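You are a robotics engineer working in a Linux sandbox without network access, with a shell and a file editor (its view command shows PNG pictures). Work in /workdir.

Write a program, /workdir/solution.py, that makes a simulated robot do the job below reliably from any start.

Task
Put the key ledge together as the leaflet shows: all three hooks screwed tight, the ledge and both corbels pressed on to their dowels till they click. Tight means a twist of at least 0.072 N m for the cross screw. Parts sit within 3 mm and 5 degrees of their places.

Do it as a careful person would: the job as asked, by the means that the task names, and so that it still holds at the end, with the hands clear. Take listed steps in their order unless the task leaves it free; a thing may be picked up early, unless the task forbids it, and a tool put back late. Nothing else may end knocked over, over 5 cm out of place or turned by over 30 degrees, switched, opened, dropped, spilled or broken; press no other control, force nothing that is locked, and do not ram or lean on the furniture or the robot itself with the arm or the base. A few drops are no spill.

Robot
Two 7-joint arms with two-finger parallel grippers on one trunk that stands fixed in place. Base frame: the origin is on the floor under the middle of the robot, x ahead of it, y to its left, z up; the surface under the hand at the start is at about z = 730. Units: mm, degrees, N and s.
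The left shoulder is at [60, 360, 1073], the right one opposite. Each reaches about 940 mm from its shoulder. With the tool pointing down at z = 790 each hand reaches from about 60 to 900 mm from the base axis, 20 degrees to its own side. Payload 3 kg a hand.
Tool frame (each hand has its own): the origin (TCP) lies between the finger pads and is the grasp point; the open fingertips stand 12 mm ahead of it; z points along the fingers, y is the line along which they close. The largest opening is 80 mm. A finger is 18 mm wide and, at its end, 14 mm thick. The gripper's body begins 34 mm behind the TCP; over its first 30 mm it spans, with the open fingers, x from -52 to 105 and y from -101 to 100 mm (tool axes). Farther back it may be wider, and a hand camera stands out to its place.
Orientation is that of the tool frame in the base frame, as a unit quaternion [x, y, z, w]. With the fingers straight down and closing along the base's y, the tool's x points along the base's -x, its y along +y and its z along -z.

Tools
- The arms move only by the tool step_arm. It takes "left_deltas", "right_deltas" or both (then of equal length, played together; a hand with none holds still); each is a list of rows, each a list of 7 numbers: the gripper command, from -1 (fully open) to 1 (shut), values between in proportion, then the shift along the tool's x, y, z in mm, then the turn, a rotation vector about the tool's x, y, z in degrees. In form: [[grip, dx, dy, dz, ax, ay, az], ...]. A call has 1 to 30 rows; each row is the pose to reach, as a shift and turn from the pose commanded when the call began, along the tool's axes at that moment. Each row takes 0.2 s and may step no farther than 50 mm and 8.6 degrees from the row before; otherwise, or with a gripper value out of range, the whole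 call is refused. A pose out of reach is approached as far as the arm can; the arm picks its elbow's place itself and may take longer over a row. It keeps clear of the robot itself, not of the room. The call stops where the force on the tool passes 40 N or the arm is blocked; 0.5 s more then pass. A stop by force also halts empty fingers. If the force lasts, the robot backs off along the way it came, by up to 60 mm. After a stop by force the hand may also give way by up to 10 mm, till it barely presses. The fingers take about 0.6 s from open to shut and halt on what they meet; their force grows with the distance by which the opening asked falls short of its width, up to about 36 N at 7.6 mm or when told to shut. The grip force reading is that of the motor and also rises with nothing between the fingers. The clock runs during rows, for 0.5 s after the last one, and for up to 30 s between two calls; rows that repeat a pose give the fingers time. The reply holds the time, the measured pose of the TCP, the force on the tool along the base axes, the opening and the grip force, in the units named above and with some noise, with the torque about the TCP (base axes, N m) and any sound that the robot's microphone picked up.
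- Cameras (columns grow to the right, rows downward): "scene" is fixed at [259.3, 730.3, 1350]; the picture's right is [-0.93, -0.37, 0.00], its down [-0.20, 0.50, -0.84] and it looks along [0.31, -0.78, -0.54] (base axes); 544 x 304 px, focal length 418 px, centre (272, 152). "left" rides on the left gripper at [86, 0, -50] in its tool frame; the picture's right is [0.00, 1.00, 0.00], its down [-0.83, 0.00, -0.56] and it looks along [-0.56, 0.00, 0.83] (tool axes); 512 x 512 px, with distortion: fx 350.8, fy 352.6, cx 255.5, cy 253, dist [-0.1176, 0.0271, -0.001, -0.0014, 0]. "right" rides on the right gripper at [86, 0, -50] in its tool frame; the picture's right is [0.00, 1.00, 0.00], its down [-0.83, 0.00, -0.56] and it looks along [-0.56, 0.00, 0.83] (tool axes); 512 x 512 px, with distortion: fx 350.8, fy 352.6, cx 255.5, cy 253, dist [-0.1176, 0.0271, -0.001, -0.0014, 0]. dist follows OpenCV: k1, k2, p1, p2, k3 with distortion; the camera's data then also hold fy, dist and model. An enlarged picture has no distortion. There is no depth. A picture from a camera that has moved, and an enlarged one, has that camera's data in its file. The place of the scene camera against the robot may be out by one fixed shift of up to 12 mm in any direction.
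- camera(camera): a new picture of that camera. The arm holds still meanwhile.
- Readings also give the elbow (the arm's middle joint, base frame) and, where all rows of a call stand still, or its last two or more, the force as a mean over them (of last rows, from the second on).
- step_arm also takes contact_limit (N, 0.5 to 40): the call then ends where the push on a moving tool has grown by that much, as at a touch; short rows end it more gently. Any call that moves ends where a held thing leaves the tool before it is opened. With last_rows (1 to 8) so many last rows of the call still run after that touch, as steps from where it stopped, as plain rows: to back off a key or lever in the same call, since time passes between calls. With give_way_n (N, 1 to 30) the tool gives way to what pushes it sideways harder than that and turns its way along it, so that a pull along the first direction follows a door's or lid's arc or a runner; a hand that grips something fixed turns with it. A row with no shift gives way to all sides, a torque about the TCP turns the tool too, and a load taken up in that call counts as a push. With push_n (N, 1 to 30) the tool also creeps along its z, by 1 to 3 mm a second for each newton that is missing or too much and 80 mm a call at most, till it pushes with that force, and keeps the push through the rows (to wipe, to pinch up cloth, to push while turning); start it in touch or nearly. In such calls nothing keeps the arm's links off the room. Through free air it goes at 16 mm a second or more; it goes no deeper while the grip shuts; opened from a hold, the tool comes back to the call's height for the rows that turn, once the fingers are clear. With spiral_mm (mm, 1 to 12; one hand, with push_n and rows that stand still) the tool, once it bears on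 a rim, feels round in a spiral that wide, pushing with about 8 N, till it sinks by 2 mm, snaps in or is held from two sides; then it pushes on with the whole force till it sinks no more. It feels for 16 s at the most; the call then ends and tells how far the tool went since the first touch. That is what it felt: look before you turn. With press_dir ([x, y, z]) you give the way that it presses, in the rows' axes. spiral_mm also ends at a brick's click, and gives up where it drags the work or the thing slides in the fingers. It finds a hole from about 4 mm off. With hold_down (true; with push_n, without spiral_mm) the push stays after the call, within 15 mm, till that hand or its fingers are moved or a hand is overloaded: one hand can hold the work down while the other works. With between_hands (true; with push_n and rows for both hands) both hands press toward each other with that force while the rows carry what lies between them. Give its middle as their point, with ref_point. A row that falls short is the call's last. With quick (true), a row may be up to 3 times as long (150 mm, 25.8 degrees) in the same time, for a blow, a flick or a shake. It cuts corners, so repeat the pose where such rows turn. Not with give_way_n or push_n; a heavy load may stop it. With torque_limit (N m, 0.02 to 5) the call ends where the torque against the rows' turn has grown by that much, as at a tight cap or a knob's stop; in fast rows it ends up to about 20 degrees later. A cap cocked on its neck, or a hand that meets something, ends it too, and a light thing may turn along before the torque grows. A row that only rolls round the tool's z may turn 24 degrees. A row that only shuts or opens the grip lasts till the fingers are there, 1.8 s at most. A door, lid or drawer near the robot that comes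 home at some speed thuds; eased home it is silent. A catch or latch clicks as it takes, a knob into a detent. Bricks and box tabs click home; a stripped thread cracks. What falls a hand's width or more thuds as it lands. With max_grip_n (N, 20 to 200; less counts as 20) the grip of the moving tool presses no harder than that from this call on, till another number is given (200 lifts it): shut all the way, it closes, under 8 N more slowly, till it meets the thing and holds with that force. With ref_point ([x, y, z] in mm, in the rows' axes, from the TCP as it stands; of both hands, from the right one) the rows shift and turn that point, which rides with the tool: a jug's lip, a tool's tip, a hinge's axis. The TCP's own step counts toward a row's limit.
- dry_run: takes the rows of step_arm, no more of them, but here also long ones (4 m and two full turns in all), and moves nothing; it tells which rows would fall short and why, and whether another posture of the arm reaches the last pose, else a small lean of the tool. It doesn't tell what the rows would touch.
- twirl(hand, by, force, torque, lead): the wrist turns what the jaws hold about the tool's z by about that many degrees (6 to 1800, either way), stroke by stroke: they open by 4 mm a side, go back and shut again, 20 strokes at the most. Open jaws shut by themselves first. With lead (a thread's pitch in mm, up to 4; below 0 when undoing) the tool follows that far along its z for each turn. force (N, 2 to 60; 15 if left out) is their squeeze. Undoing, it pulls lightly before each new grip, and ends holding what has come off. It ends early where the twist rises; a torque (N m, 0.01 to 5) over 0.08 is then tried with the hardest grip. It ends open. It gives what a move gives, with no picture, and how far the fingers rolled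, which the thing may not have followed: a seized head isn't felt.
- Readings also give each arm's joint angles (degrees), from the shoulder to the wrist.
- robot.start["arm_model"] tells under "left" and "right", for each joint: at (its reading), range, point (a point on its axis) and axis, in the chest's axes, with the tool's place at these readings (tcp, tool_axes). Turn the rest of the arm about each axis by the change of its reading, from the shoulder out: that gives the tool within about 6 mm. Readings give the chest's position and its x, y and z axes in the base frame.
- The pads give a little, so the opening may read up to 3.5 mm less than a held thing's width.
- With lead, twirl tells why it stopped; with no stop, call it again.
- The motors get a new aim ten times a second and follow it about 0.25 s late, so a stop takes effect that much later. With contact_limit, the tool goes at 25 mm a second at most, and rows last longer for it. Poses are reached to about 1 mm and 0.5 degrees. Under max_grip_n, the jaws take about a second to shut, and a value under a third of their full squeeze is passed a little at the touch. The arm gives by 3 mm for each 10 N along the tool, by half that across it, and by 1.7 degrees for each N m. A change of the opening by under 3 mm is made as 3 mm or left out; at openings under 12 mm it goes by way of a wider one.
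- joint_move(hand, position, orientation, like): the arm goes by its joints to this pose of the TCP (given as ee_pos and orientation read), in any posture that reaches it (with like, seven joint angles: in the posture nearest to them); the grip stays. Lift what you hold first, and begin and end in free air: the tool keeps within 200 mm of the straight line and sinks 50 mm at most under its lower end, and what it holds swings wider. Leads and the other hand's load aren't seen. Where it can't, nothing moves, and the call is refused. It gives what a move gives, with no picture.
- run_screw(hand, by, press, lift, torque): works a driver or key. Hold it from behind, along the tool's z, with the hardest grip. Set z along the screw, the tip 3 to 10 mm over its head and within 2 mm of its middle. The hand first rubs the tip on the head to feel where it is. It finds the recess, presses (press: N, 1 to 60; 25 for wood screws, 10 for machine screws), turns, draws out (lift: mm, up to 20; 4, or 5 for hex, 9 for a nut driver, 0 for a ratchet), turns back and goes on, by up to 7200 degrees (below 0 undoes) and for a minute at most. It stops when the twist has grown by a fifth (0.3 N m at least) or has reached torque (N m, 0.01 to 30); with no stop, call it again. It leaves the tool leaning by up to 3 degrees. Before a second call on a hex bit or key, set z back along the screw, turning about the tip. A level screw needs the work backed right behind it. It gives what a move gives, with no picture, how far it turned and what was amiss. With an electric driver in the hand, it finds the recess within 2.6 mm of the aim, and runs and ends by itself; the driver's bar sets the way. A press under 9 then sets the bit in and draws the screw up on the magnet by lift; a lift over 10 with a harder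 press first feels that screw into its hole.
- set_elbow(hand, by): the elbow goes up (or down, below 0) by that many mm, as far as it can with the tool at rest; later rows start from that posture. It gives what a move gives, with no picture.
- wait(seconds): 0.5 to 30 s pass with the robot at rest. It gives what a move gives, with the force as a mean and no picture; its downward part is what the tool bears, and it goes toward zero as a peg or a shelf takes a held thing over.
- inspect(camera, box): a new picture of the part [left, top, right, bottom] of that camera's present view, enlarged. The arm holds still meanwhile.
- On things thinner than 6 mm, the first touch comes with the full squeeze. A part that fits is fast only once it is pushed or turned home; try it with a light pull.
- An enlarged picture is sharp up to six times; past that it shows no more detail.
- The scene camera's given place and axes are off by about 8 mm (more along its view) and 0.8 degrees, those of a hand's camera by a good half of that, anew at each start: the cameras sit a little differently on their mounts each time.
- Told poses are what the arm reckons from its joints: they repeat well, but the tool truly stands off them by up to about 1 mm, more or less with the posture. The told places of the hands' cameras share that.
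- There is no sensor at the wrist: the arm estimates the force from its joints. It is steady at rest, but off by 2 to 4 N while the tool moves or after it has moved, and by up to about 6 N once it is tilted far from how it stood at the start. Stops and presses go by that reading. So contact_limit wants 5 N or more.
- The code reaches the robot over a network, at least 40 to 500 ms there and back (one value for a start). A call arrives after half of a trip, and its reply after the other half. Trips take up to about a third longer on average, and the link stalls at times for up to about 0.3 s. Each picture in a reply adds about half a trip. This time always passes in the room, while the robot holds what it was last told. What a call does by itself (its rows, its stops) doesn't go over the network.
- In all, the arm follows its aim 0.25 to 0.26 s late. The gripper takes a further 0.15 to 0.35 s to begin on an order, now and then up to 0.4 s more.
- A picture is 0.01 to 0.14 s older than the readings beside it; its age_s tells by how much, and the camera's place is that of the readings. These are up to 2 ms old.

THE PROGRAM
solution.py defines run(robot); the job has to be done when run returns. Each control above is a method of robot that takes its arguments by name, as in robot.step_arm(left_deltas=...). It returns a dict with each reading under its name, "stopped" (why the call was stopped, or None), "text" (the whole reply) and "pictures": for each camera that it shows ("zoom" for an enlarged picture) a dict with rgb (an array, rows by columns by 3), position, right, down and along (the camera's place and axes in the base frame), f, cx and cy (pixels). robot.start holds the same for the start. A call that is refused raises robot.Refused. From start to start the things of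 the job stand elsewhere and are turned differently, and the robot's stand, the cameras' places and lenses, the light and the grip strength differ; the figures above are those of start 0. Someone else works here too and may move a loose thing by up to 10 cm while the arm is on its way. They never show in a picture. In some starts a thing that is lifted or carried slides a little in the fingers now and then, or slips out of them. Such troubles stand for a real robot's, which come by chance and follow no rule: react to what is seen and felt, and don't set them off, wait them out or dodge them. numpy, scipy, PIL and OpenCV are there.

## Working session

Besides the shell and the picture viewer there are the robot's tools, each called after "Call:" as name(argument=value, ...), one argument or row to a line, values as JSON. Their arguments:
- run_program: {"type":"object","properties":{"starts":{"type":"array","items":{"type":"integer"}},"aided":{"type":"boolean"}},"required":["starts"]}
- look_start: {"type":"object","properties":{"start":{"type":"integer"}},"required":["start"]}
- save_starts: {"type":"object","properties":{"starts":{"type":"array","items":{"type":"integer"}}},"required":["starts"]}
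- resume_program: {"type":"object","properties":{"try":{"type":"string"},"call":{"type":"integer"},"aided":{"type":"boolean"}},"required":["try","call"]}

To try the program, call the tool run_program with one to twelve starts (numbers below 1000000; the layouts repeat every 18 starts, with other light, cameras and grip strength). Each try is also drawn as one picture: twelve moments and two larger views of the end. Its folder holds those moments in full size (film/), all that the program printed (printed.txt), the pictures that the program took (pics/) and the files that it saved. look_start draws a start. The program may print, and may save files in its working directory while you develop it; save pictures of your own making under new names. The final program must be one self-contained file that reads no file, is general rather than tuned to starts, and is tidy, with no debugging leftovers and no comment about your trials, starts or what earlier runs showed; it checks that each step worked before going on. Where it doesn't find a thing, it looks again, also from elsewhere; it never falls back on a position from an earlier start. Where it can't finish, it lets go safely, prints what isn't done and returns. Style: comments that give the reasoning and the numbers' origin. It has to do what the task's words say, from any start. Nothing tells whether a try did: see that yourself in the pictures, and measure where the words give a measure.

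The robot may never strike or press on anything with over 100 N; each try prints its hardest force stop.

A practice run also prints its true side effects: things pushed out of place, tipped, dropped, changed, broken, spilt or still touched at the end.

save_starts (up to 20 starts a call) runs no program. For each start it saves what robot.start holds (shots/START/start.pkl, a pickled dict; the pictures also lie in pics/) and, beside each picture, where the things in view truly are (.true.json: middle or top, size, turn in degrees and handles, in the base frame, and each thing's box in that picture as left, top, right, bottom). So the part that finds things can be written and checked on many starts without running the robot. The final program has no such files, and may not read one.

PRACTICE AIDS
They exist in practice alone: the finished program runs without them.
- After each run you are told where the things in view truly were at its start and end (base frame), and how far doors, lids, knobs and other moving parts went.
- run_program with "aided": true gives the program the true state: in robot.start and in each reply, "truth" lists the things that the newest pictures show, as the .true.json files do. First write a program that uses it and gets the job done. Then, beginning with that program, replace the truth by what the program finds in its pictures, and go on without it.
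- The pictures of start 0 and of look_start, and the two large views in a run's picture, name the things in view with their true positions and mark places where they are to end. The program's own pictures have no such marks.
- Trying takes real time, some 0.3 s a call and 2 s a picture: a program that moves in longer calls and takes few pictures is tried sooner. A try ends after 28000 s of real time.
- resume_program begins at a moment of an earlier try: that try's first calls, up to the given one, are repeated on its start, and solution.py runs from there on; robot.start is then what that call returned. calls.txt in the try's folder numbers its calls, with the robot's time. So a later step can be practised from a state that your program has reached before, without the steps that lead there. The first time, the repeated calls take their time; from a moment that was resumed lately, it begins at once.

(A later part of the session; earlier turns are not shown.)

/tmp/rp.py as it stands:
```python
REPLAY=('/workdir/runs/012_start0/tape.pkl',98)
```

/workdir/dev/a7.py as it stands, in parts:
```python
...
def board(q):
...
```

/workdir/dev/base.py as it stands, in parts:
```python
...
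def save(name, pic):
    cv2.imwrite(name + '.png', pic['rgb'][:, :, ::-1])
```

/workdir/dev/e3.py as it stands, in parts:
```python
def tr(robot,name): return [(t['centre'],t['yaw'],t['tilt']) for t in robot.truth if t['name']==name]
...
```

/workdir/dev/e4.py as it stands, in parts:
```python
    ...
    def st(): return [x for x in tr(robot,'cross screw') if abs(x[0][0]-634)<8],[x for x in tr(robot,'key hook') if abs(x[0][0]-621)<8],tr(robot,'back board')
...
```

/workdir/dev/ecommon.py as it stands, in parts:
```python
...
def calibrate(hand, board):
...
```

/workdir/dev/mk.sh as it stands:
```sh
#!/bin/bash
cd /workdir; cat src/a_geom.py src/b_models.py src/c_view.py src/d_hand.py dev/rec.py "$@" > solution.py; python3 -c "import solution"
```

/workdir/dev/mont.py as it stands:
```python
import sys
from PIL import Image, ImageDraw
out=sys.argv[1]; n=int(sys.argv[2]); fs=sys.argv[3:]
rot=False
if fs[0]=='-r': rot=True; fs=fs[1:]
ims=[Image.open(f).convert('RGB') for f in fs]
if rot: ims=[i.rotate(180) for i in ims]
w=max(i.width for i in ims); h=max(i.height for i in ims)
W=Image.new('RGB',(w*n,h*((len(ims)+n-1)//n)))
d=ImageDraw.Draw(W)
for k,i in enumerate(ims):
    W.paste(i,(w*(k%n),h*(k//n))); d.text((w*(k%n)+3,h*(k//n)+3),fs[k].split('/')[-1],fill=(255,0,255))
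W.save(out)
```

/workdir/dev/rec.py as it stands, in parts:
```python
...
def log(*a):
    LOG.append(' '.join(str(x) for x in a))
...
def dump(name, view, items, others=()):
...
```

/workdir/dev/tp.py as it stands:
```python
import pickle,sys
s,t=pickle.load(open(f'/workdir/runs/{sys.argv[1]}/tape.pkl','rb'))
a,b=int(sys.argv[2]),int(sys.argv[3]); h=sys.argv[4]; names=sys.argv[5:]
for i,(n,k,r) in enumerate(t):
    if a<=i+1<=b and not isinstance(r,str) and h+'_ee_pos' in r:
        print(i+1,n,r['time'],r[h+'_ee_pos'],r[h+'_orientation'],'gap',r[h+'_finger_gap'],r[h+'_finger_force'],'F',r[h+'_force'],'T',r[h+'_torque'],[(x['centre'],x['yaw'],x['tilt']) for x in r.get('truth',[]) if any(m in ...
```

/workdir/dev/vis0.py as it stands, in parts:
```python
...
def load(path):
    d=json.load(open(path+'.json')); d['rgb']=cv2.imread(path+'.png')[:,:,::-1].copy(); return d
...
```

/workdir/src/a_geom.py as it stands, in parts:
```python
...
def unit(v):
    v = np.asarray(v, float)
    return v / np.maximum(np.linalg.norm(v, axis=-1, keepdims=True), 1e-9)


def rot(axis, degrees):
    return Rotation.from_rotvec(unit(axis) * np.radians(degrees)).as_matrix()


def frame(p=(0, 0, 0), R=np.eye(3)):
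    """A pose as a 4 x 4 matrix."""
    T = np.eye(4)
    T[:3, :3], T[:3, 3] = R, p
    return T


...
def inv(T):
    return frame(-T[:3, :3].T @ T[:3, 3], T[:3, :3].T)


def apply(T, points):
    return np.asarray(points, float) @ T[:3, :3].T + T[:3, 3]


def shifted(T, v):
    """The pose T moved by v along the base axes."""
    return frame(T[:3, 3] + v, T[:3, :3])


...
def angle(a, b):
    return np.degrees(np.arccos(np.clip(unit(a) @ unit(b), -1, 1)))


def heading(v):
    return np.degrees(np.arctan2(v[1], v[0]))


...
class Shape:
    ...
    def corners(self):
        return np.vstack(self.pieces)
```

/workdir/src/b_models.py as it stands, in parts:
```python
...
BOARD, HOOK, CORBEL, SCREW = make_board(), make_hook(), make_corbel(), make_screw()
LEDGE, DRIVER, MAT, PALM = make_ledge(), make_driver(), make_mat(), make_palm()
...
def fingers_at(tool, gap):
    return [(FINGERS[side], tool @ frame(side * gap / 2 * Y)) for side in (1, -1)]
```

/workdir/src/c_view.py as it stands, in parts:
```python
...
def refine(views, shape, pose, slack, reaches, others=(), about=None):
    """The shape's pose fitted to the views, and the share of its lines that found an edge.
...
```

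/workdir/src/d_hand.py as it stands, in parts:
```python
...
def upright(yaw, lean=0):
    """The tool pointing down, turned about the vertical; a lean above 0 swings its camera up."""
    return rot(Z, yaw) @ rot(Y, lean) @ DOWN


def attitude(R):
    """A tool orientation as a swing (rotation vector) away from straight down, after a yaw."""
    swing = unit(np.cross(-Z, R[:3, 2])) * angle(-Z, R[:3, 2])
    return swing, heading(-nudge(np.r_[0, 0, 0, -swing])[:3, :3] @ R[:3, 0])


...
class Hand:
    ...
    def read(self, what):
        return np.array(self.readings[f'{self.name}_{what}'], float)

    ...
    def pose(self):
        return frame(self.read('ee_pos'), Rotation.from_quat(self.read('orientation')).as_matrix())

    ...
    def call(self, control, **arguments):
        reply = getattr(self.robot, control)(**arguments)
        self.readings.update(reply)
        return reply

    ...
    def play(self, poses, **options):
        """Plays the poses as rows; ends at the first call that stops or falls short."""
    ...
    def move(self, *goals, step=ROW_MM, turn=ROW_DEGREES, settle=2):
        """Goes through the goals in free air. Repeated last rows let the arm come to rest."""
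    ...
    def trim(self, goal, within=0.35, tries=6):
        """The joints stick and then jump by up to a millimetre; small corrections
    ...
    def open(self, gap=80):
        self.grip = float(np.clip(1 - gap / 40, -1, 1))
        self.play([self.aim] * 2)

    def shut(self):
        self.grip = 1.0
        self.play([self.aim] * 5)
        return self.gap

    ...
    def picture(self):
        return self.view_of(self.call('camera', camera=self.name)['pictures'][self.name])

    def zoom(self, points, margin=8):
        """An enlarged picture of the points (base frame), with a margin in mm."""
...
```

Call:
resume_program(
  try="012_start0",
  call=98,
  aided=true,
)

```text
start 0: the program ran to its end; ended at 385 s after 46 calls; force stops 0; side effects: none; picture: runs/013_start0/film.png
truly, at the start (base frame, mm): key hook middle [478.0, 96.0, 757.0], turned -98.0 degrees; key hook middle [504.0, 221.0, 758.0], turned 64.0 degrees; key hook middle [499.0, 48.0, 758.0], turned 105.0 degrees; cross screw middle [594.0, 254.0, 749.0], turned -179.0 degrees; ledge middle [765.0, -33.0, 772.0], turned -90.0 degrees; cross screw middle [554.0, -62.0, 749.0], turned 174.0 degrees; corbel middle [701.0, 232.0, 765.0], turned -90.0 degrees; corbel middle [743.0, 293.0, 765.0], turned -65.0 degrees; cross screw middle [494.0, -161.0, 749.0], turned -174.0 degrees; cross screwdriver middle [640.0, -323.0, 753.0], turned 0.0 degrees; back board middle [645.0, -33.0, 753.0], turned -90.0 degrees; blue work board middle [640.0, -33.0, 741.0], turned -90.0 degrees; leaflet middle [927.0, -114.0, 863.0], turned -92.0 degrees
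truly, at the end (base frame, mm): key hook middle [477.0, 97.0, 757.0], turned -96.0 degrees; key hook middle [619.0, 60.0, 774.0], turned -86.0 degrees; key hook middle [499.0, 48.0, 758.0], turned 105.0 degrees; cross screw middle [632.0, 61.0, 751.0], turned 78.0 degrees; ledge middle [765.0, -33.0, 772.0], turned -90.0 degrees; corbel middle [701.0, 232.0, 765.0], turned -90.0 degrees; corbel middle [743.0, 294.0, 765.0], turned -65.0 degrees; cross screw middle [494.0, -161.0, 749.0], turned -174.0 degrees; back board middle [648.0, -34.0, 753.0], turned -87.0 degrees; blue work board middle [640.0, -33.0, 741.0], turned -90.0 degrees; leaflet middle [927.0, -114.0, 863.0], turned -92.0 degrees; cross screwdriver middle [640.0, -323.0, 753.0], turned 0.0 degrees
```

```bash
cd /workdir; sed -n '/live from/,$p' $(ls -d runs/*/ | tail -1)log.txt | sed 's/\.0//g' | cut -c1-320
```

```text
---- live from here
strokes [633.9  60.5 770.3] [ 0.21 -0.18  04] ([([632, 60, 755], 19, 0)], [([620, 60, 774], -88, 0)], [([644, -34, 753], -89, 0)]) 176.1
strokes [634.   60.4 770.2] [ 0.32 -0.14 -0.11] ([([631, 61, 754], -176, 0)], [([618, 60, 774], -88, 0)], [([644, -34, 753], -89, 0)]) 187.1
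strokes [633.8  60.1 770.1] [ 06 -09  0.  ] ([([630, 61, 754], -10, 0)], [([617, 60, 774], -88, 0)], [([644, -34, 753], -88, 0)]) 197.7
strokes [634.1  59.9 770.2] [-03 -09 -0.12] ([([630, 61, 753], 160, 0)], [([617, 61, 774], -87, 0)], [([644, -33, 753], -88, 0)]) 208.4
strokes [633.8  60.3 770.3] [ 03 -0.19  01] ([([630, 61, 753], -35, 0)], [([617, 60, 774], -87, 0)], [([645, -34, 753], -88, 0)]) 218.8
strokes [633.7  60.2 770.2] [ 0.11 -0.15 -03] ([([630, 61, 753], 131, 0)], [([617, 60, 774], -87, 0)], [([645, -34, 753], -87, 0)]) 229.7
strokes [633.9  60.3 770.2] [ 09 -0.13 -09] ([([630, 61, 752], -62, 0)], [([617, 60, 774], -87, 0)], [([646, -34, 753], -87, 0)]) 240.1
strokes [633.8  60.  770.2] [ 0.14  05 -0.18] ([([630, 60, 752], 105, 0)], [([617, 60, 774], -87, 0)], [([646, -34, 753], -87, 0)]) 251.4
  [110 twirl t=259.4] fingers rolled: 48 | strokes: 1
0 twirl 23.89345210610334 [633.3  59.6 771.1] ([([630, 62, 752], 56, 0)], [([617, 61, 774], -87, 0)], [([646, -33, 753], -87, 0)]) 259.4
  [112 twirl t=267.2] fingers rolled: 48 | strokes: 1
1 twirl 23.893830343659378 [633.1  59.8 770.8] ([([631, 62, 752], 8, 0)], [([618, 62, 774], -87, 0)], [([646, -32, 753], -87, 0)]) 267.2
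  [114 twirl t=275.1] fingers rolled: 48 | strokes: 1
2 twirl 2429860835166627 [634.1  60.7 770.8] ([([631, 61, 751], -40, 0)], [([618, 60, 774], -87, 0)], [([647, -33, 753], -87, 0)]) 275.1
  [116 twirl t=282.9] fingers rolled: 48 | strokes: 1
3 twirl 24.254217957400748 [633.5  59.6 771.7] ([([632, 61, 751], -88, 0)], [([618, 61, 774], -87, 0)], [([647, -33, 753], -87, 0)]) 282.9
  [119 twirl t=290.9] fingers rolled: 48 | strokes: 1
4 twirl 23.89345210610334 [633.4  60.2 770.4] ([([631, 61, 751], -135, 0)], [([618, 61, 774], -86, 0)], [([647, -33, 753], -87, 0)]) 290.9
  [121 twirl t=298.8] fingers rolled: 48 | strokes: 1
5 twirl 23.782167867323313 [633.5  60.5 770.7] ([([631, 62, 751], 177, 0)], [([618, 61, 774], -86, 0)], [([647, -33, 753], -87, 0)]) 298.8
  [123 twirl t=306] fingers rolled: 48 | strokes: 1
6 twirl 24.253805006801567 [633.7  60.4 771.5] ([([631, 61, 751], 129, 0)], [([618, 61, 774], -86, 0)], [([647, -33, 753], -87, 0)]) 306
  [125 twirl t=313.5] fingers rolled: 48 | strokes: 1
7 twirl 2404894228470157 [633.5  60.3 770.6] ([([631, 61, 751], 90, 0)], [([618, 60, 774], -86, 0)], [([647, -33, 753], -87, 0)]) 313.5
  [128 twirl t=322.7] fingers rolled: 48 | strokes: 1
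8 twirl 23.781952925359615 [633.5  60.  771.5] ([([632, 60, 751], 82, 0)], [([619, 60, 774], -86, 0)], [([648, -34, 753], -87, 0)]) 322.7
  [130 twirl t=332.1] fingers rolled: 48 | strokes: 1
9 twirl 24.25401958032887 [633.6  59.1 770.6] ([([632, 60, 751], 80, 0)], [([619, 59, 774], -86, 0)], [([648, -34, 753], -87, 0)]) 332.1
  [132 twirl t=340.9] fingers rolled: 48 | strokes: 1
10 twirl 23.78188538306733 [633.6  59.8 771.1] ([([632, 60, 751], 79, 0)], [([619, 60, 774], -86, 0)], [([648, -34, 753], -87, 0)]) 340.9
  [134 twirl t=349.3] fingers rolled: 48 | strokes: 1
11 twirl 24.365979322087977 [633.6  59.8 770.6] ([([632, 60, 751], 79, 0)], [([619, 60, 774], -86, 0)], [([648, -34, 753], -87, 0)]) 349.3
  [137 twirl t=357.9] fingers rolled: 48 | strokes: 1
12 twirl 23.893387982056524 [633.9  59.3 771.1] ([([632, 60, 751], 79, 0)], [([619, 60, 774], -86, 0)], [([648, -34, 753], -87, 0)]) 357.9
  [139 twirl t=366.4] fingers rolled: 48 | strokes: 1
13 twirl 23.89391367261623 [633.3  59.1 771.6] ([([632, 60, 751], 79, 0)], [([619, 60, 774], -86, 0)], [([648, -34, 753], -87, 0)]) 366.4
  [141 twirl t=375.4] fingers rolled: 48 | strokes: 1
14 twirl 2429643561225665 [633.4  58.9 770.4] ([([632, 60, 751], 79, 0)], [([619, 60, 774], -86, 0)], [([648, -34, 753], -87, 0)]) 375.4
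  [143 twirl t=384.4] fingers rolled: 48 | strokes: 1
15 twirl 2430191205043625 [633.8  59.9 770.6] ([([632, 61, 751], 78, 0)], [([619, 60, 774], -86, 0)], [([648, -34, 753], -87, 0)]) 384.4
```

```bash
cd /workdir; cat >> dev/e4.py <<'EOF'
    L.open(16); axis=shifted(axis,np.array([-2.0,0,0])); z0=770.5
    at=lambda a,z=770.5:frame([*axis[:2,3],z],axis[:3,:3]@rot(Z,a))
    def probe(name,z,**kw):
        L.open(16); L.move(at(-26,z),turn=20); L.move(at(-22,z)); L.grip=1.; L.play([L.aim]*6,**kw); T=[L.read('torque')[2]]
        for a in (-11,0,11,22):
            r=L.play([at(a-5.5,z),at(a,z)]); T.append(L.read('torque')[2])
        L.call('wait',seconds=1); log(name,'gap',L.gap,L.read('finger_force'),'Tz',np.array(T),L.read('torque')[2],st()[0],st()[2])
    for f in (20,28,200,200): probe(f'grip {f}',770.5,max_grip_n=f)
    L.open(16); dump('x',L.zoom(apply(L.pose@rel,SCREW.corners)),[])
    for lim in (0.1,0.15,0.2,0.3):
        L.open(16); L.move(at(-26),turn=20); L.move(at(-22)); L.shut(); r=L.play([at(a) for a in range(-18,23,4)],torque_limit=lim); log('limit',lim,r['stopped'],st()[0])
    L.open(16); L.move(at(0),at(0,830))
    for k in range(2): probe('air',830)
    for lim in (0.04,0.07,0.1,0.15):
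        L.move(at(-26,830),turn=20); L.move(at(-22,830)); L.shut(); r=L.play([at(a,830) for a in range(-18,23,4)],torque_limit=lim); log('air limit',lim,r['stopped'])
EOF
n=$(wc -l < runs/013_start0/calls.txt); echo $n; echo "REPLAY=('/workdir/runs/013_start0/tape.pkl',144)" > /tmp/rp.py; dev/mk.sh dev/ecommon.py dev/e3.py dev/e4.py /tmp/rp.py
```

```text
144
```

Call:
resume_program(
  try="013_start0",
  call=144,
  aided=true,
)

```text
start 0: the program ran to its end; ended at 521 s after 95 calls; force stops 0; side effects: none; picture: runs/014_start0/film.png
truly, at the start (base frame, mm): key hook middle [478.0, 96.0, 757.0], turned -98.0 degrees; key hook middle [504.0, 221.0, 758.0], turned 64.0 degrees; key hook middle [499.0, 48.0, 758.0], turned 105.0 degrees; cross screw middle [594.0, 254.0, 749.0], turned -179.0 degrees; ledge middle [765.0, -33.0, 772.0], turned -90.0 degrees; cross screw middle [554.0, -62.0, 749.0], turned 174.0 degrees; corbel middle [701.0, 232.0, 765.0], turned -90.0 degrees; corbel middle [743.0, 293.0, 765.0], turned -65.0 degrees; cross screw middle [494.0, -161.0, 749.0], turned -174.0 degrees; cross screwdriver middle [640.0, -323.0, 753.0], turned 0.0 degrees; back board middle [645.0, -33.0, 753.0], turned -90.0 degrees; blue work board middle [640.0, -33.0, 741.0], turned -90.0 degrees; leaflet middle [927.0, -114.0, 863.0], turned -92.0 degrees
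truly, at the end (base frame, mm): key hook middle [477.0, 97.0, 757.0], turned -96.0 degrees; key hook middle [619.0, 60.0, 774.0], turned -86.0 degrees; key hook middle [499.0, 48.0, 758.0], turned 105.0 degrees; cross screw middle [632.0, 61.0, 751.0], turned 72.0 degrees; ledge middle [765.0, -33.0, 772.0], turned -90.0 degrees; corbel middle [701.0, 232.0, 765.0], turned -90.0 degrees; corbel middle [743.0, 293.0, 765.0], turned -65.0 degrees; cross screw middle [494.0, -161.0, 749.0], turned -174.0 degrees; back board middle [648.0, -34.0, 753.0], turned -87.0 degrees; blue work board middle [640.0, -33.0, 741.0], turned -90.0 degrees; leaflet middle [927.0, -114.0, 863.0], turned -92.0 degrees; cross screwdriver middle [640.0, -323.0, 753.0], turned 0.0 degrees
```

```bash
cd /workdir; d=$(ls -d runs/*/ | tail -1); sed -n '/live from/,$p' ${d}log.txt | cut -c1-260; python3 dev/mont.py dev/m.png 3 -r ${d}d009*.jpg ${d}d011*.jpg $(ls ${d}d*.jpg | tail -1)
```

```text
---- live from here
grip 20 gap 7.7 18.9 Tz [-0.28 -0.08 -0.11  0.06  0.02] -0.03 [([632.0, 61.0, 751.0], 78.0, 0)] [([648.0, -34.0, 753.0], -87.0, 0)]
grip 28 gap 7.4 28.7 Tz [-0.05 -0.23 -0.12 -0.12 -0.17] -0.17 [([632.0, 61.0, 751.0], 77.0, 0)] [([648.0, -34.0, 753.0], -87.0, 0)]
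grip 200 gap 7.4 36.2 Tz [-0.08  0.01  0.01 -0.13 -0.05] -0.09 [([632.0, 61.0, 751.0], 75.0, 0)] [([648.0, -33.0, 753.0], -87.0, 0)]
grip 200 gap 7.7 35.2 Tz [ 0.03 -0.19 -0.12 -0.15  0.04] 0.04 [([632.0, 61.0, 751.0], 74.0, 0)] [([648.0, -33.0, 753.0], -87.0, 0)]
  [188 step_arm t=443.9] stopped in row 4 (left hand): the torque grew by the amount asked; the commanded pose is now the measured one
limit 0.1 stopped in row 4 (left hand): the torque grew by the amount asked; the commanded pose is now the measured one [([632.0, 61.0, 751.0], 74.0, 0)]
  [193 step_arm t=451.6] stopped in row 6 (left hand): the torque grew by the amount asked; the commanded pose is now the measured one
limit 0.15 stopped in row 6 (left hand): the torque grew by the amount asked; the commanded pose is now the measured one [([632.0, 61.0, 751.0], 74.0, 0)]
  [198 step_arm t=460.2] stopped in row 7 (left hand): the torque grew by the amount asked; the commanded pose is now the measured one
limit 0.2 stopped in row 7 (left hand): the torque grew by the amount asked; the commanded pose is now the measured one [([632.0, 61.0, 751.0], 73.0, 0)]
limit 0.3 None [([632.0, 61.0, 751.0], 72.0, 0)]
air gap 0.0 27.3 Tz [ 0.06 -0.11  0.05 -0.14 -0.07] -0.08 [([632.0, 61.0, 751.0], 72.0, 0)] [([648.0, -34.0, 753.0], -87.0, 0)]
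air gap 0.0 27.6 Tz [-0.18  0.11 -0.13  0.03 -0.09] -0.1 [([632.0, 61.0, 751.0], 72.0, 0)] [([648.0, -34.0, 753.0], -87.0, 0)]
  [227 step_arm t=501.6] stopped in row 2 (left hand): the torque grew by the amount asked; the commanded pose is now the measured one
air limit 0.04 stopped in row 2 (left hand): the torque grew by the amount asked; the commanded pose is now the measured one
air limit 0.07 None
  [235 step_arm t=514.5] stopped in row 3 (left hand): the torque grew by the amount asked; the commanded pose is now the measured one
air limit 0.1 stopped in row 3 (left hand): the torque grew by the amount asked; the commanded pose is now the measured one
air limit 0.15 None
```

View /workdir/dev/m.png

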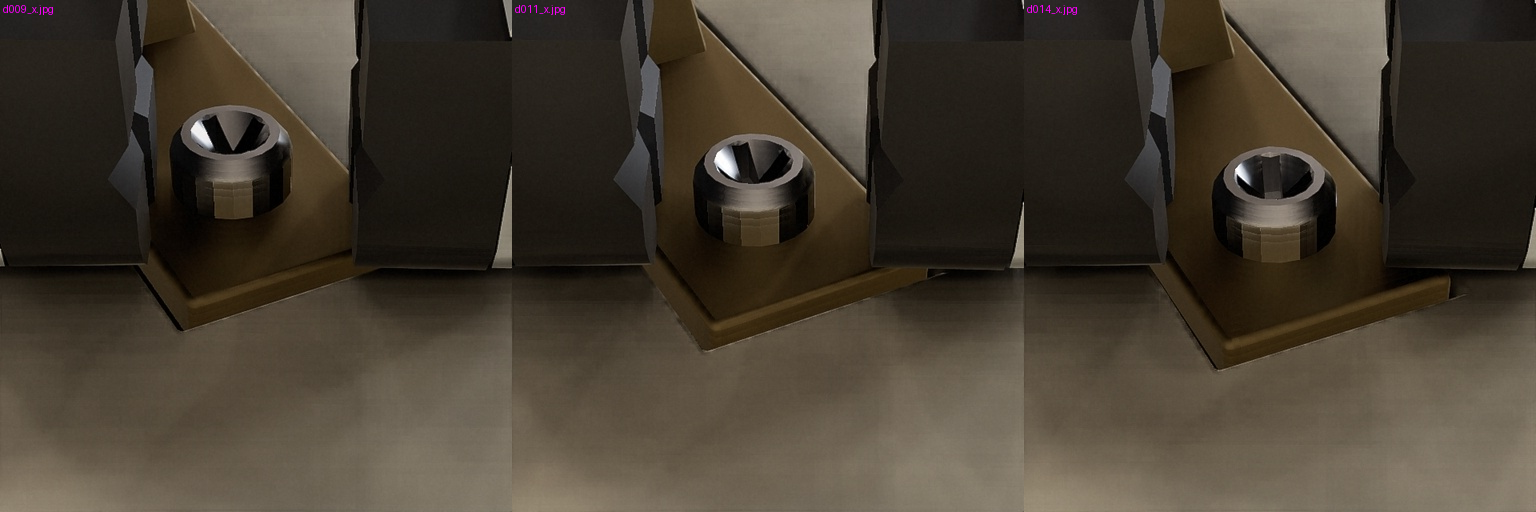

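```bash
cd /workdir; cat > dev/e5.py <<'EOF'
def after(robot,L,R,board,rel,G):
    def st(): return [x for x in tr(robot,'cross screw') if abs(x[0][0]-634)<8],[x for x in tr(robot,'key hook') if abs(x[0][0]-621)<8],tr(robot,'back board')
    L.open(16); L.move(shifted(L.aim,70*Z),frame((450,330,950),upright(-90)))
    calibrate(R,board)
    drv=frame(apply(board,(-2,-290,16)),rot(Y,90))
    front=frame((0,0,-38),np.array([Z,Y,-X]).T)@frame(R=rot(X,180))
    front=inv(drv)@frame(apply(drv,(0,0,-38)),upright(180))
    R.open(60); R.move(frame([*apply(drv,(0,0,-38))[:2],950],upright(180)),shifted(drv@front,110*Z),settle=3)
    v=R.zoom(apply(drv,DRIVER.corners)); p,s=refine([v],DRIVER,drv,[4,4,1,.01,1,2],[4,3,2,1.5,1,.7,.5],[(MAT,board)]); log('driver',p[:3,3],p[:3,2],s); dump('drv',v,[(DRIVER,p)])
    G=frame(apply(p,(0,0,-38)),upright(heading(p[:3,2])+180)); R.move(shifted(G,40*Z),G,step=20); log('gap',R.shut()); relR=inv(R.pose)@p
    R.move(shifted(G,110*Z),step=20)
    H=frame((540,-80,890),upright(90,-45)); R.move(H,settle=3); log(tr(robot,'cross screwdriver'))
    d=R.pose@relR; 
    def axial(d): 
        z=d[:3,2]; y=unit(np.cross(z,R.pose[:3,2])); return frame(apply(d,(0,0,-80)),np.array([np.cross(y,z),y,z]).T)
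    A=axial(d); L.open(60); L.move(A@frame((0,0,-150)),A@frame((0,0,-70)),settle=3)
    v=L.zoom(apply(d,DRIVER.corners)); v2=R.picture(); p,s=refine([v,v2],DRIVER,d,[3,3,3,2,2,2],[4,3,2,1.5,1,.7,.5],R_parts(R)); log('handover',p[:3,3]-d[:3,3],angle(p[:3,2],d[:3,2]),s); dump('drv',v,[(DRIVER,p)]); dump('drv',v2,[(DRIVER,p)])
    A=axial(p); L.move(A@frame((0,0,-40)),A,step=15); log('gap',L.shut(),L.read('force'),R.read('force')); relL=inv(L.pose)@p
    R.open(60); R.move(R.aim@frame((0,0,-80)),frame((450,-330,950),upright(90))); log(len(robot.tape))
    head=apply(board,(-11,95,19+1+5+4))
    G=frame(head-upright(-180)@apply(relL,(0,0,99)),upright(-180))
    L.move(frame(L.aim[:3,3]+(0,40,110),upright(-90)),shifted(G,70*Z),shifted(G,25*Z),settle=3)
    v=L.zoom(apply(L.pose@relL,DRIVER.corners[DRIVER.corners[:,2]>-30]))
    p,s=refine([v],DRIVER,v.tool@relL,[2,1,2,1,2,.01],[4,3,2,1.5,1,.7,.5],about=v.tool); new=inv(v.tool)@p; log('in hand',apply(relL,(0,0,99)),apply(new,(0,0,99)),new[:3,2],s); dump('drv',v,[(DRIVER,p)]); relL=new
    tip=apply(v.tool@relL,(0,0,99)); v=L.zoom(np.array([tip,head-10*Z]),10); sc=frame(head-22*Z)
    p,s=refine([v],SCREW,sc,[2,2,.5,.1,.1,.01],[2,1.5,1,.7,.5,.3],[(HOOK,board@frame((-24,95,16))),(BOARD,board)]); log('head',apply(p,(0,0,22)),s,st()); dump('tip',v,[(DRIVER,v.tool@relL),(SCREW,p)])
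    G=frame(apply(p,(0,0,22+5))-upright(-180)@apply(relL,(0,0,99)),upright(-180)); L.move(G,step=10); L.trim(G); log(len(robot.tape))
    dump('tip',L.zoom(np.array([head+5*Z,head-10*Z]),8),[])
    if 'after2' in globals(): after2(robot,L,R,board,relL,head,st)
def R_parts(R): return fingers_at(R.pose,R.gap)+[(PALM,R.pose)]
def after2(robot,L,R,board,relL,head,st):
    for k in range(3):
        r=L.call('run_screw',hand='left',by=7200,press=10,lift=4,torque=0.2); L.aim=L.pose; log(L.pose[:3,3],attitude(L.pose),L.read('force'),L.read('torque'),robot.t)
        dump('tip',L.zoom(np.array([head+5*Z,head-10*Z]),8),[]); log(st())
        if 'minute' not in r['text'] and k: break
EOF
echo "REPLAY=('/workdir/runs/011_start0/tape.pkl',78)" > /tmp/rp.py; dev/mk.sh dev/ecommon.py dev/e3.py dev/e5.py /tmp/rp.py
```

```text
(no output)
```

Call:
resume_program(
  try="011_start0",
  call=78,
  aided=true,
)

```text
start 0: the program ran to its end; ended at 160 s after 21 calls; force stops 0; side effects: none; picture: runs/015_start0/film.png
truly, at the start (base frame, mm): key hook middle [478.0, 96.0, 757.0], turned -98.0 degrees; key hook middle [504.0, 221.0, 758.0], turned 64.0 degrees; key hook middle [499.0, 48.0, 758.0], turned 105.0 degrees; cross screw middle [594.0, 254.0, 749.0], turned -179.0 degrees; ledge middle [765.0, -33.0, 772.0], turned -90.0 degrees; cross screw middle [554.0, -62.0, 749.0], turned 174.0 degrees; corbel middle [701.0, 232.0, 765.0], turned -90.0 degrees; corbel middle [743.0, 293.0, 765.0], turned -65.0 degrees; cross screw middle [494.0, -161.0, 749.0], turned -174.0 degrees; cross screwdriver middle [640.0, -323.0, 753.0], turned 0.0 degrees; back board middle [645.0, -33.0, 753.0], turned -90.0 degrees; blue work board middle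 [640.0, -33.0, 741.0], turned -90.0 degrees; leaflet middle [927.0, -114.0, 863.0], turned -92.0 degrees
truly, at the end (base frame, mm): key hook middle [477.0, 96.0, 757.0], turned -98.0 degrees; key hook middle [622.0, 61.0, 774.0], turned -90.0 degrees; key hook middle [499.0, 48.0, 758.0], turned 105.0 degrees; cross screw middle [634.0, 61.0, 756.0], turned 90.0 degrees; ledge middle [765.0, -33.0, 772.0], turned -90.0 degrees; corbel middle [701.0, 232.0, 765.0], turned -90.0 degrees; corbel middle [743.0, 293.0, 765.0], turned -64.0 degrees; cross screw middle [494.0, -161.0, 749.0], turned -174.0 degrees; cross screwdriver middle [638.0, -326.0, 753.0], turned 2.0 degrees; back board middle [645.0, -34.0, 753.0], turned -90.0 degrees; blue work board middle [640.0, -33.0, 741.0], turned -90.0 degrees; leaflet middle [927.0, -114.0, 863.0], turned -92.0 degrees
e ({reply['stopped'] or 'out of reach'})")
<run_path>.Trouble: the right arm didn't get there (stopped in row 4 (right hand): the held thing left the tool; the commanded pose is now the measured one)
```

```bash
cd /workdir; d=$(ls -d runs/*/ | tail -1); sed -n '/live from/,$p' ${d}log.txt | cut -c1-560; ls $d
```

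```text
---- live from here
[([634.0, 61.0, 756.0], 90.0, 0), ([554.0, -62.0, 749.0], 174.0, 0), ([494.0, -161.0, 749.0], -174.0, 0)]
right BA [-1.32  3.33  5.88 -0.07  0.84 -0.73 -0.62 -1.72 -0.14  0.36] [0.83 0.83 0.96 0.93]
right joint [ 1.15  1.6  -0.49  0.18 -0.39  0.5   1.26 -0.33  0.97 -0.59] [0.69 0.8  0.95 0.83 1.   1.   1.   0.   0.   1.  ]
 board [645.7  -35.5  738.96] mount [ 78.22  -0.22 -48.75]
  view [645.63 -36.6  739.14] [-0.26 -0.04 -0.17] 0.88
  view [645.69 -35.46 738.75] [-0.17  0.36 -0.13] 0.85
  view [645.64 -35.64 738.87] [-0.11  0.05 -0.13] 0.95
  view [646.01 -35.11 738.66] [-0.06  0.16 -0.11] 0.95
driver [ 640.32 -324.62  753.37] [ 1.   -0.01 -0.  ] 0.9279279279279279
gap 31.3
  [99 step_arm t=159.7] stopped in row 4 (right hand): the held thing left the tool; the commanded pose is now the measured one
Traceback (most recent call last):
  File "solution.py", line 695, in run
    try: main(rec)
         ~~~~^^^^^
  File "solution.py", line 784, in main
    if 'after' in globals(): after(robot,L,R,board,rel,G)
                             ~~~~~^^^^^^^^^^^^^^^^^^^^^^^
  File "solution.py", line 796, in after
    R.move(shifted(G,110*Z),step=20)
    ~~~~~~^^^^^^^^^^^^^^^^^^^^^^^^^^
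  File "solution.py", line 593, in move
    raise Trouble(f"the {self.name} arm didn't get there ({reply['stopped'] or 'out of reach'})")
<run_path>.Trouble: the right arm didn't get there (stopped in row 4 (right hand): the held thing left the tool; the commanded pose is now the measured one)

calls.txt
d001_seen.jpg
d002_held.jpg
d003_placed.jpg
d004_seen.jpg
d005_held.jpg
d006_hole.jpg
d007_in.jpg
d008_drv.jpg
film
film.png
log.txt
pics
printed.txt
solution.py
tape.pkl
views.pkl
```

```bash
cd /workdir; python3 dev/tp.py 015_start0 94 99 right driver | cut -c1-220; python3 - <<'EOF'
import pickle
s,t=pickle.load(open('/workdir/runs/015_start0/tape.pkl','rb')); print(t[-1][2]['text'][-500:])
s,t=pickle.load(open('/workdir/runs/009_start0/tape.pkl','rb')); print(t[-1][2]['text'][-300:]); print(len(t[-1][1]['left_deltas']))
EOF
ls runs/015_start0/film; python3 dev/mont.py dev/m.png 2 runs/015_start0/d008_drv.jpg $(ls runs/015_start0/film/* | tail -1)
```

```text
94 step_arm 147.1 [613.9, -113.7, 863.4] [0.001, 1.0, -0.003, -0.002] gap 60.2 0.1 F [1.7, -0.6, 0.4] T [0.0, 0.42, -0.06] [([640.0, -323.0, 753.0], 0.0, 0)]
95 step_arm 153.5 [605.1, -323.1, 864.1] [1.0, -0.001, -0.001, -0.002] gap 60.2 0.1 F [-0.1, -0.5, 0.7] T [-0.07, 0.14, -0.08] [([640.0, -323.0, 753.0], 0.0, 0)]
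97 step_arm 156.1 [601.6, -324.2, 752.8] [1.0, -0.005, 0.0, 0.003] gap 60.2 0.0 F [-0.3, 1.0, 1.0] T [-0.19, 0.0, -0.25] [([640.0, -323.0, 753.0], 0.0, 0)]
98 step_arm 158.3 [601.5, -324.2, 752.9] [1.0, -0.005, 0.0, 0.003] gap 31.3 36.1 F [-0.9, 1.3, 1.0] T [-0.16, -0.09, -0.23] [([640.0, -323.0, 753.0], 0.0, 0)]
99 step_arm 159.7 [601.9, -324.4, 818.4] [1.0, -0.005, 0.0, 0.003] gap 0.0 19.1 F [0.1, -1.0, -0.5] T [-0.04, 0.15, -0.21] [([638.0, -326.0, 753.0], 2.0, 22)]

right_force: [0.1, -1.0, -0.5]
right_torque: [-0.04, 0.15, -0.21]
right_finger_gap: 0.0
right_finger_force: 19.1
right_joint angles: [-17.9, 25.9, 20.3, 127.8, -18.7, 29.0, -162.4]
right_elbow: [265.9, -396.9, 1324.0]
right joints allow a turn about the tool's z of: [330.0, -70.0]
chest position: [0.2, -0.2, 1073.1]
chest axes: [[1.0, 0.0, -0.0001], [0.0, 1.0, 0.0001], [0.0001, -0.0001, 1.0]]
stopped in row 4 (right hand): the held thing left the tool; the commanded pose is now the measured one
w: [-48.9, -365.1, 1381.1]
left joints allow a turn about the tool's z of: [220.0, -180.0]
chest position: [0.1, 0.0, 1073.1]
chest axes: [[1.0, 0.0, 0.0], [0.0, 1.0, -0.0001], [0.0, 0.0001, 1.0]]
stopped in row 11 (left hand): the held thing left the tool; the commanded pose is now the measured one
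30
00_120s.png
01_120s.png
02_129s.png
03_129s.png
04_139s.png
05_139s.png
06_147s.png
07_147s.png
08_156s.png
09_156s.png
10_160s.png
11_160s.png
```

View /workdir/dev/m.png

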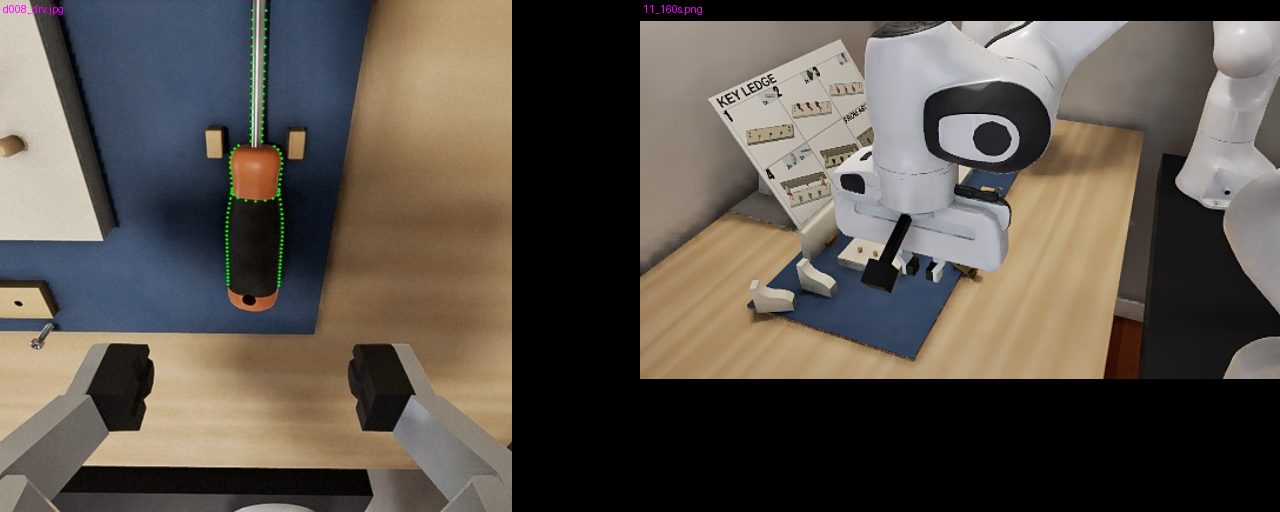

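```bash
cd /workdir; python3 - <<'EOF'
s=open('dev/e5.py').read()
a=s.index("    R.open(60); R.move(frame([*apply(drv"); b=s.index("    H=frame((540")
s=s[:a]+'''    for tries in range(4):
        R.open(60); R.move(frame([*apply(drv,(0,0,-38))[:2],950 if not tries else 870],upright(180)),shifted(drv@front,110*Z),settle=3)
        v=R.zoom(apply(drv,DRIVER.corners)); p,s=refine([v],DRIVER,drv,[4,4,1,.01,1,2],[4,3,2,1.5,1,.7,.5],[(MAT,board)]); log('driver',p[:3,3],p[:3,2],s); dump('drv',v,[(DRIVER,p)])
        G=frame(apply(p,(0,0,-38)),upright(heading(p[:3,2])+180)); R.move(shifted(G,40*Z),G,step=20); log('gap',R.shut()); relR=inv(R.pose)@p
        try:
            if not tries: R.move(shifted(G,110*Z),step=20)
            else:
                for h in (10,30,60,110): R.move(shifted(G,h*Z),step=20); log(h,R.gap,tr(robot,'cross screwdriver'))
            break
        except Trouble as e: log(e)
'''+s[b:]
open('dev/e5.py','w').write(s)
EOF
echo "REPLAY=('/workdir/runs/015_start0/tape.pkl',99)" > /tmp/rp.py; dev/mk.sh dev/ecommon.py dev/e3.py dev/e5.py /tmp/rp.py
```

```text
(no output)
```

Call:
resume_program(
  try="015_start0",
  call=99,
  aided=true,
)

```text
start 0: the program ran to its end; ended at 307 s after 27 calls; force stops 1, the hardest at 40 N; side effects: kl driver is still touched; picture: runs/016_start0/film.png
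truly, at the start (base frame, mm): key hook middle [478.0, 96.0, 757.0], turned -98.0 degrees; key hook middle [504.0, 221.0, 758.0], turned 64.0 degrees; key hook middle [499.0, 48.0, 758.0], turned 105.0 degrees; cross screw middle [594.0, 254.0, 749.0], turned -179.0 degrees; ledge middle [765.0, -33.0, 772.0], turned -90.0 degrees; cross screw middle [554.0, -62.0, 749.0], turned 174.0 degrees; corbel middle [701.0, 232.0, 765.0], turned -90.0 degrees; corbel middle [743.0, 293.0, 765.0], turned -65.0 degrees; cross screw middle [494.0, -161.0, 749.0], turned -174.0 degrees; cross screwdriver middle [640.0, -323.0, 753.0], turned 0.0 degrees; back board middle [645.0, -33.0, 753.0], turned -90.0 degrees; blue work board middle [640.0, -33.0, 741.0], turned -90.0 degrees; leaflet middle [927.0, -114.0, 863.0], turned -92.0 degrees
truly, at the end (base frame, mm): key hook middle [477.0, 96.0, 757.0], turned -97.0 degrees; key hook middle [621.0, 61.0, 774.0], turned -90.0 degrees; key hook middle [499.0, 48.0, 758.0], turned 105.0 degrees; cross screw middle [633.0, 61.0, 752.0], turned -46.0 degrees; ledge middle [765.0, -33.0, 772.0], turned -90.0 degrees; cross screw middle [554.0, -62.0, 749.0], turned 174.0 degrees; corbel middle [701.0, 232.0, 765.0], turned -90.0 degrees; corbel middle [743.0, 293.0, 765.0], turned -65.0 degrees; cross screw middle [494.0, -161.0, 749.0], turned -174.0 degrees; cross screwdriver middle [636.0, 63.0, 863.0], turned 45.0 degrees; back board middle [645.0, -34.0, 753.0], turned -90.0 degrees; blue work board middle [640.0, -33.0, 741.0], turned -90.0 degrees; leaflet middle [927.0, -114.0, 863.0], turned -92.0 degrees
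```

```bash
cd /workdir; d=$(ls -d runs/*/ | tail -1); sed -n '/live from/,$p' ${d}log.txt | cut -c1-560; ls $d | grep jpg | tr '\n' ' '
```

```text
---- live from here
  [99 step_arm t=159.7] stopped in row 4 (right hand): the held thing left the tool; the commanded pose is now the measured one
the right arm didn't get there (stopped in row 4 (right hand): the held thing left the tool; the commanded pose is now the measured one)
driver [ 644.06 -324.47  754.1 ] [ 1.    0.01 -0.  ] 0.46017699115044247
gap 26.2
10 26.2 [([624.0, -325.0, 763.0], -1.0, 21)]
30 26.2 [([624.0, -325.0, 785.0], 0.0, 21)]
60 26.2 [([624.0, -325.0, 815.0], 0.0, 21)]
110 26.2 [([624.0, -325.0, 865.0], 0.0, 21)]
[([540.0, -94.0, 876.0], -91.0, 48)]
handover [-0.66  1.62  0.72] 0.5895408978543123 0.6535947712418301
gap 33.2 [-2.9  2.3  3. ] [ 0.5 -4.2 -6. ]
117
in hand [ -1.17   0.19 180.88] [  0.68   1.18 179.3 ] [0.01 0.01 1.  ] 0.8048780487804879
head [633.83  61.29 767.16] 0.6041666666666666 ([([634.0, 61.0, 756.0], 90.0, 0)], [([622.0, 61.0, 774.0], -90.0, 0)], [([645.0, -34.0, 753.0], -90.0, 0)])
121
  [123 run_screw t=257.8] turned: 786.0
[632.3  62.4 936.9] (array([ 1.43,  1.24, -0.  ]), np.float64(131.9469868426416)) [-1.3 -0.8 -2. ] [-0.03 -0.09 -0.14] 257.8
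([([634.0, 61.0, 754.0], 27.0, 0)], [([621.0, 61.0, 774.0], -90.0, 0)], [([645.0, -34.0, 753.0], -90.0, 0)])
  [125 run_screw t=306.6] stops so far: 1, the hardest at 40 N | stopped: the force on the tool passed its limit at 40 N (the readings are from after the stop); the commanded pose is now the measured one | turned: 817.0
[633.6  60.  929.8] (array([ 2.24, -1.53,  0.  ]), np.float64(55.949459840575265)) [-0.4 -0.3  2.5] [-0.01 -0.05 -0.13] 306.6
([([633.0, 61.0, 752.0], -46.0, 0)], [([621.0, 61.0, 774.0], -90.0, 0)], [([645.0, -34.0, 753.0], -90.0, 0)])
d001_seen.jpg d002_held.jpg d003_placed.jpg d004_seen.jpg d005_held.jpg d006_hole.jpg d007_in.jpg d008_drv.jpg d009_drv.jpg d010_drv.jpg d011_drv.jpg d012_drv.jpg d013_tip.jpg d014_tip.jpg d015_tip.jpg d016_tip.jpg 
```

```bash
cd /workdir; d=runs/016_start0; python3 dev/mont.py dev/m.png 4 -r $d/d009*.jpg $d/d01[0-6]*.jpg; python3 -c "
from PIL import Image
i=Image.open('/workdir/dev/m.png'); i.resize((1800,900),Image.LANCZOS).save('/workdir/dev/m.png')"; python3 dev/tp.py 016_start0 116 126 left driver | cut -c1-200
```

```text
116 step_arm 191.2 [540.9, -49.2, 920.1] [0.655, 0.654, -0.266, 0.269] gap 33.2 36.3 F [-1.9, -2.3, -1.5] T [0.13, -0.2, -0.1] [([540.0, -97.0, 873.0], -91.0, 48)]
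117 step_arm 194.0 [541.0, -49.3, 920.0] [0.655, 0.654, -0.266, 0.269] gap 33.2 36.3 F [-1.8, -1.1, -1.2] T [0.07, -0.13, 0.02] [([541.0, -97.0, 873.0], -91.0, 48)]
118 step_arm 199.6 [634.4, 60.5, 970.0] [1.0, -0.002, -0.003, 0.003] gap 33.2 35.9 F [-0.7, -0.6, -0.7] T [-0.03, 0.11, -0.06] [([632.0, 62.0, 903.0], 162.0, 88)]
121 step_arm 201.3 [633.1, 62.4, 952.0] [1.0, 0.003, 0.002, 0.001] gap 33.2 36.0 F [-1.2, -0.3, 0.1] T [0.05, -0.16, 0.06] [([632.0, 64.0, 885.0], 150.0, 89)]
123 run_screw 257.8 [632.3, 62.4, 936.9] [0.913, -0.407, -0.015, -0.007] gap 33.0 35.6 F [-1.3, -0.8, -2.0] T [-0.03, -0.09, -0.14] [([631.0, 66.0, 870.0], 115.0, 87)]
125 run_screw 306.6 [633.6, 60.0, 929.8] [-0.469, 0.883, 0.011, 0.021] gap 32.9 35.7 F [-0.4, -0.3, 2.5] T [-0.01, -0.05, -0.13] [([636.0, 63.0, 863.0], 45.0, 87)]
```

View /workdir/dev/m.png

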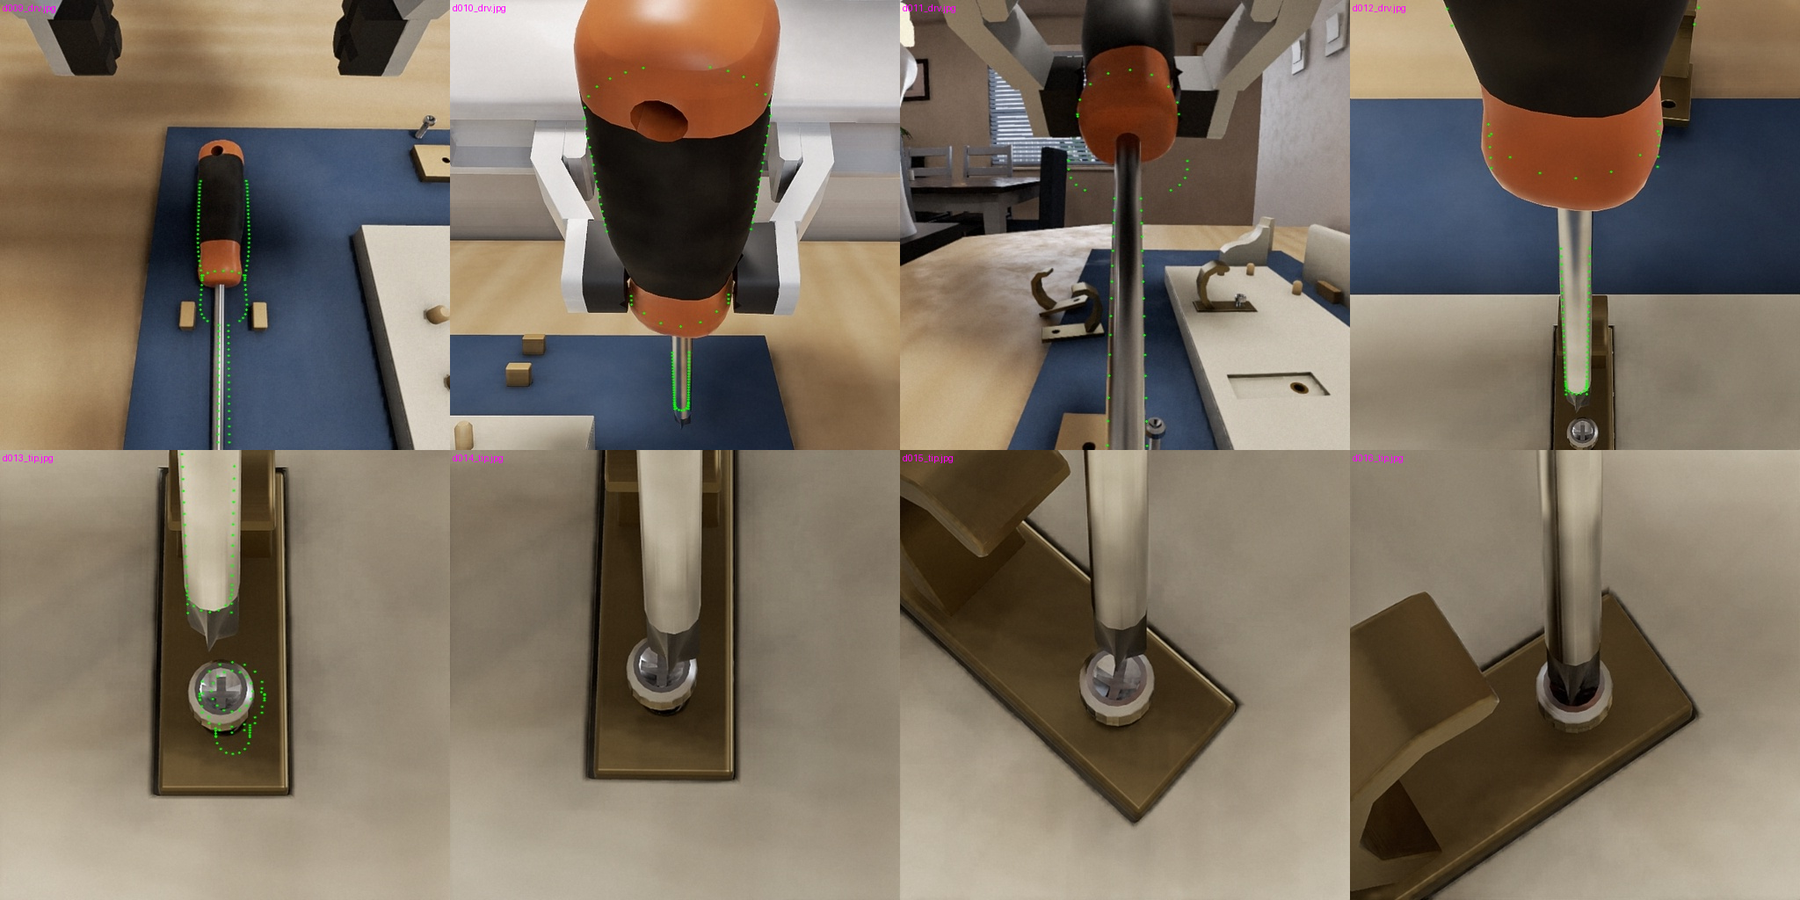

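```bash
cd /workdir; cat >> dev/e5.py <<'EOF'
    relL=relL@frame((0,0,-10)); tip=apply(relL,(0,0,99))
    def reset(z):
        L.move(shifted(L.aim,12*Z),step=6)
        G=frame(np.r_[head[:2]+(-0.5,0),z]-upright(-180)@tip,upright(-180)); L.move(shifted(G,6*Z),turn=20); L.move(G,step=5); L.trim(G)
        dump('tip',L.zoom(np.array([head+5*Z,head-10*Z]),8),[])
    for k,tq in enumerate((0.2,0.2,0.3,0.5)):
        reset(768); t0=robot.t
        r=L.call('run_screw',hand='left',by=7200,press=10,lift=4,torque=tq); L.aim=L.pose; log(tq,L.pose[:3,3],attitude(L.pose),L.read('force'),L.read('torque'),robot.t-t0)
        dump('tip',L.zoom(np.array([head+5*Z,head-10*Z]),8),[]); log(st(),len(robot.tape))
EOF
echo "REPLAY=('/workdir/runs/016_start0/tape.pkl',126)" > /tmp/rp.py; dev/mk.sh dev/ecommon.py dev/e3.py dev/e5.py /tmp/rp.py
```

```text
(no output)
```

Call:
resume_program(
  try="016_start0",
  call=126,
  aided=true,
)

```text
start 0: the program ran to its end; ended at 324 s after 2 calls; force stops 0; side effects: kl driver is still touched; picture: runs/017_start0/film.png
truly, at the start (base frame, mm): key hook middle [478.0, 96.0, 757.0], turned -98.0 degrees; key hook middle [504.0, 221.0, 758.0], turned 64.0 degrees; key hook middle [499.0, 48.0, 758.0], turned 105.0 degrees; cross screw middle [594.0, 254.0, 749.0], turned -179.0 degrees; ledge middle [765.0, -33.0, 772.0], turned -90.0 degrees; cross screw middle [554.0, -62.0, 749.0], turned 174.0 degrees; corbel middle [701.0, 232.0, 765.0], turned -90.0 degrees; corbel middle [743.0, 293.0, 765.0], turned -65.0 degrees; cross screw middle [494.0, -161.0, 749.0], turned -174.0 degrees; cross screwdriver middle [640.0, -323.0, 753.0], turned 0.0 degrees; back board middle [645.0, -33.0, 753.0],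 turned -90.0 degrees; blue work board middle [640.0, -33.0, 741.0], turned -90.0 degrees; leaflet middle [927.0, -114.0, 863.0], turned -92.0 degrees
truly, at the end (base frame, mm): key hook middle [477.0, 96.0, 757.0], turned -97.0 degrees; key hook middle [621.0, 60.0, 774.0], turned -90.0 degrees; key hook middle [499.0, 48.0, 758.0], turned 105.0 degrees; cross screw middle [634.0, 61.0, 756.0], turned 73.0 degrees; ledge middle [765.0, -33.0, 772.0], turned -90.0 degrees; cross screw middle [554.0, -62.0, 749.0], turned 174.0 degrees; corbel middle [701.0, 232.0, 765.0], turned -90.0 degrees; corbel middle [743.0, 293.0, 765.0], turned -65.0 degrees; cross screw middle [494.0, -161.0, 749.0], turned -174.0 degrees; cross screwdriver middle [646.0, 70.0, 871.0], turned -63.0 degrees; back board middle [645.0, -34.0, 753.0], turned -90.0 degrees; blue work board middle [640.0, -33.0, 741.0], turned -90.0 degrees; leaflet middle [927.0, -114.0, 863.0], turned -92.0 degrees
           ~~~~~~~~~~~~^^
Refused: row 1 steps farther than a row can; nothing moved
```

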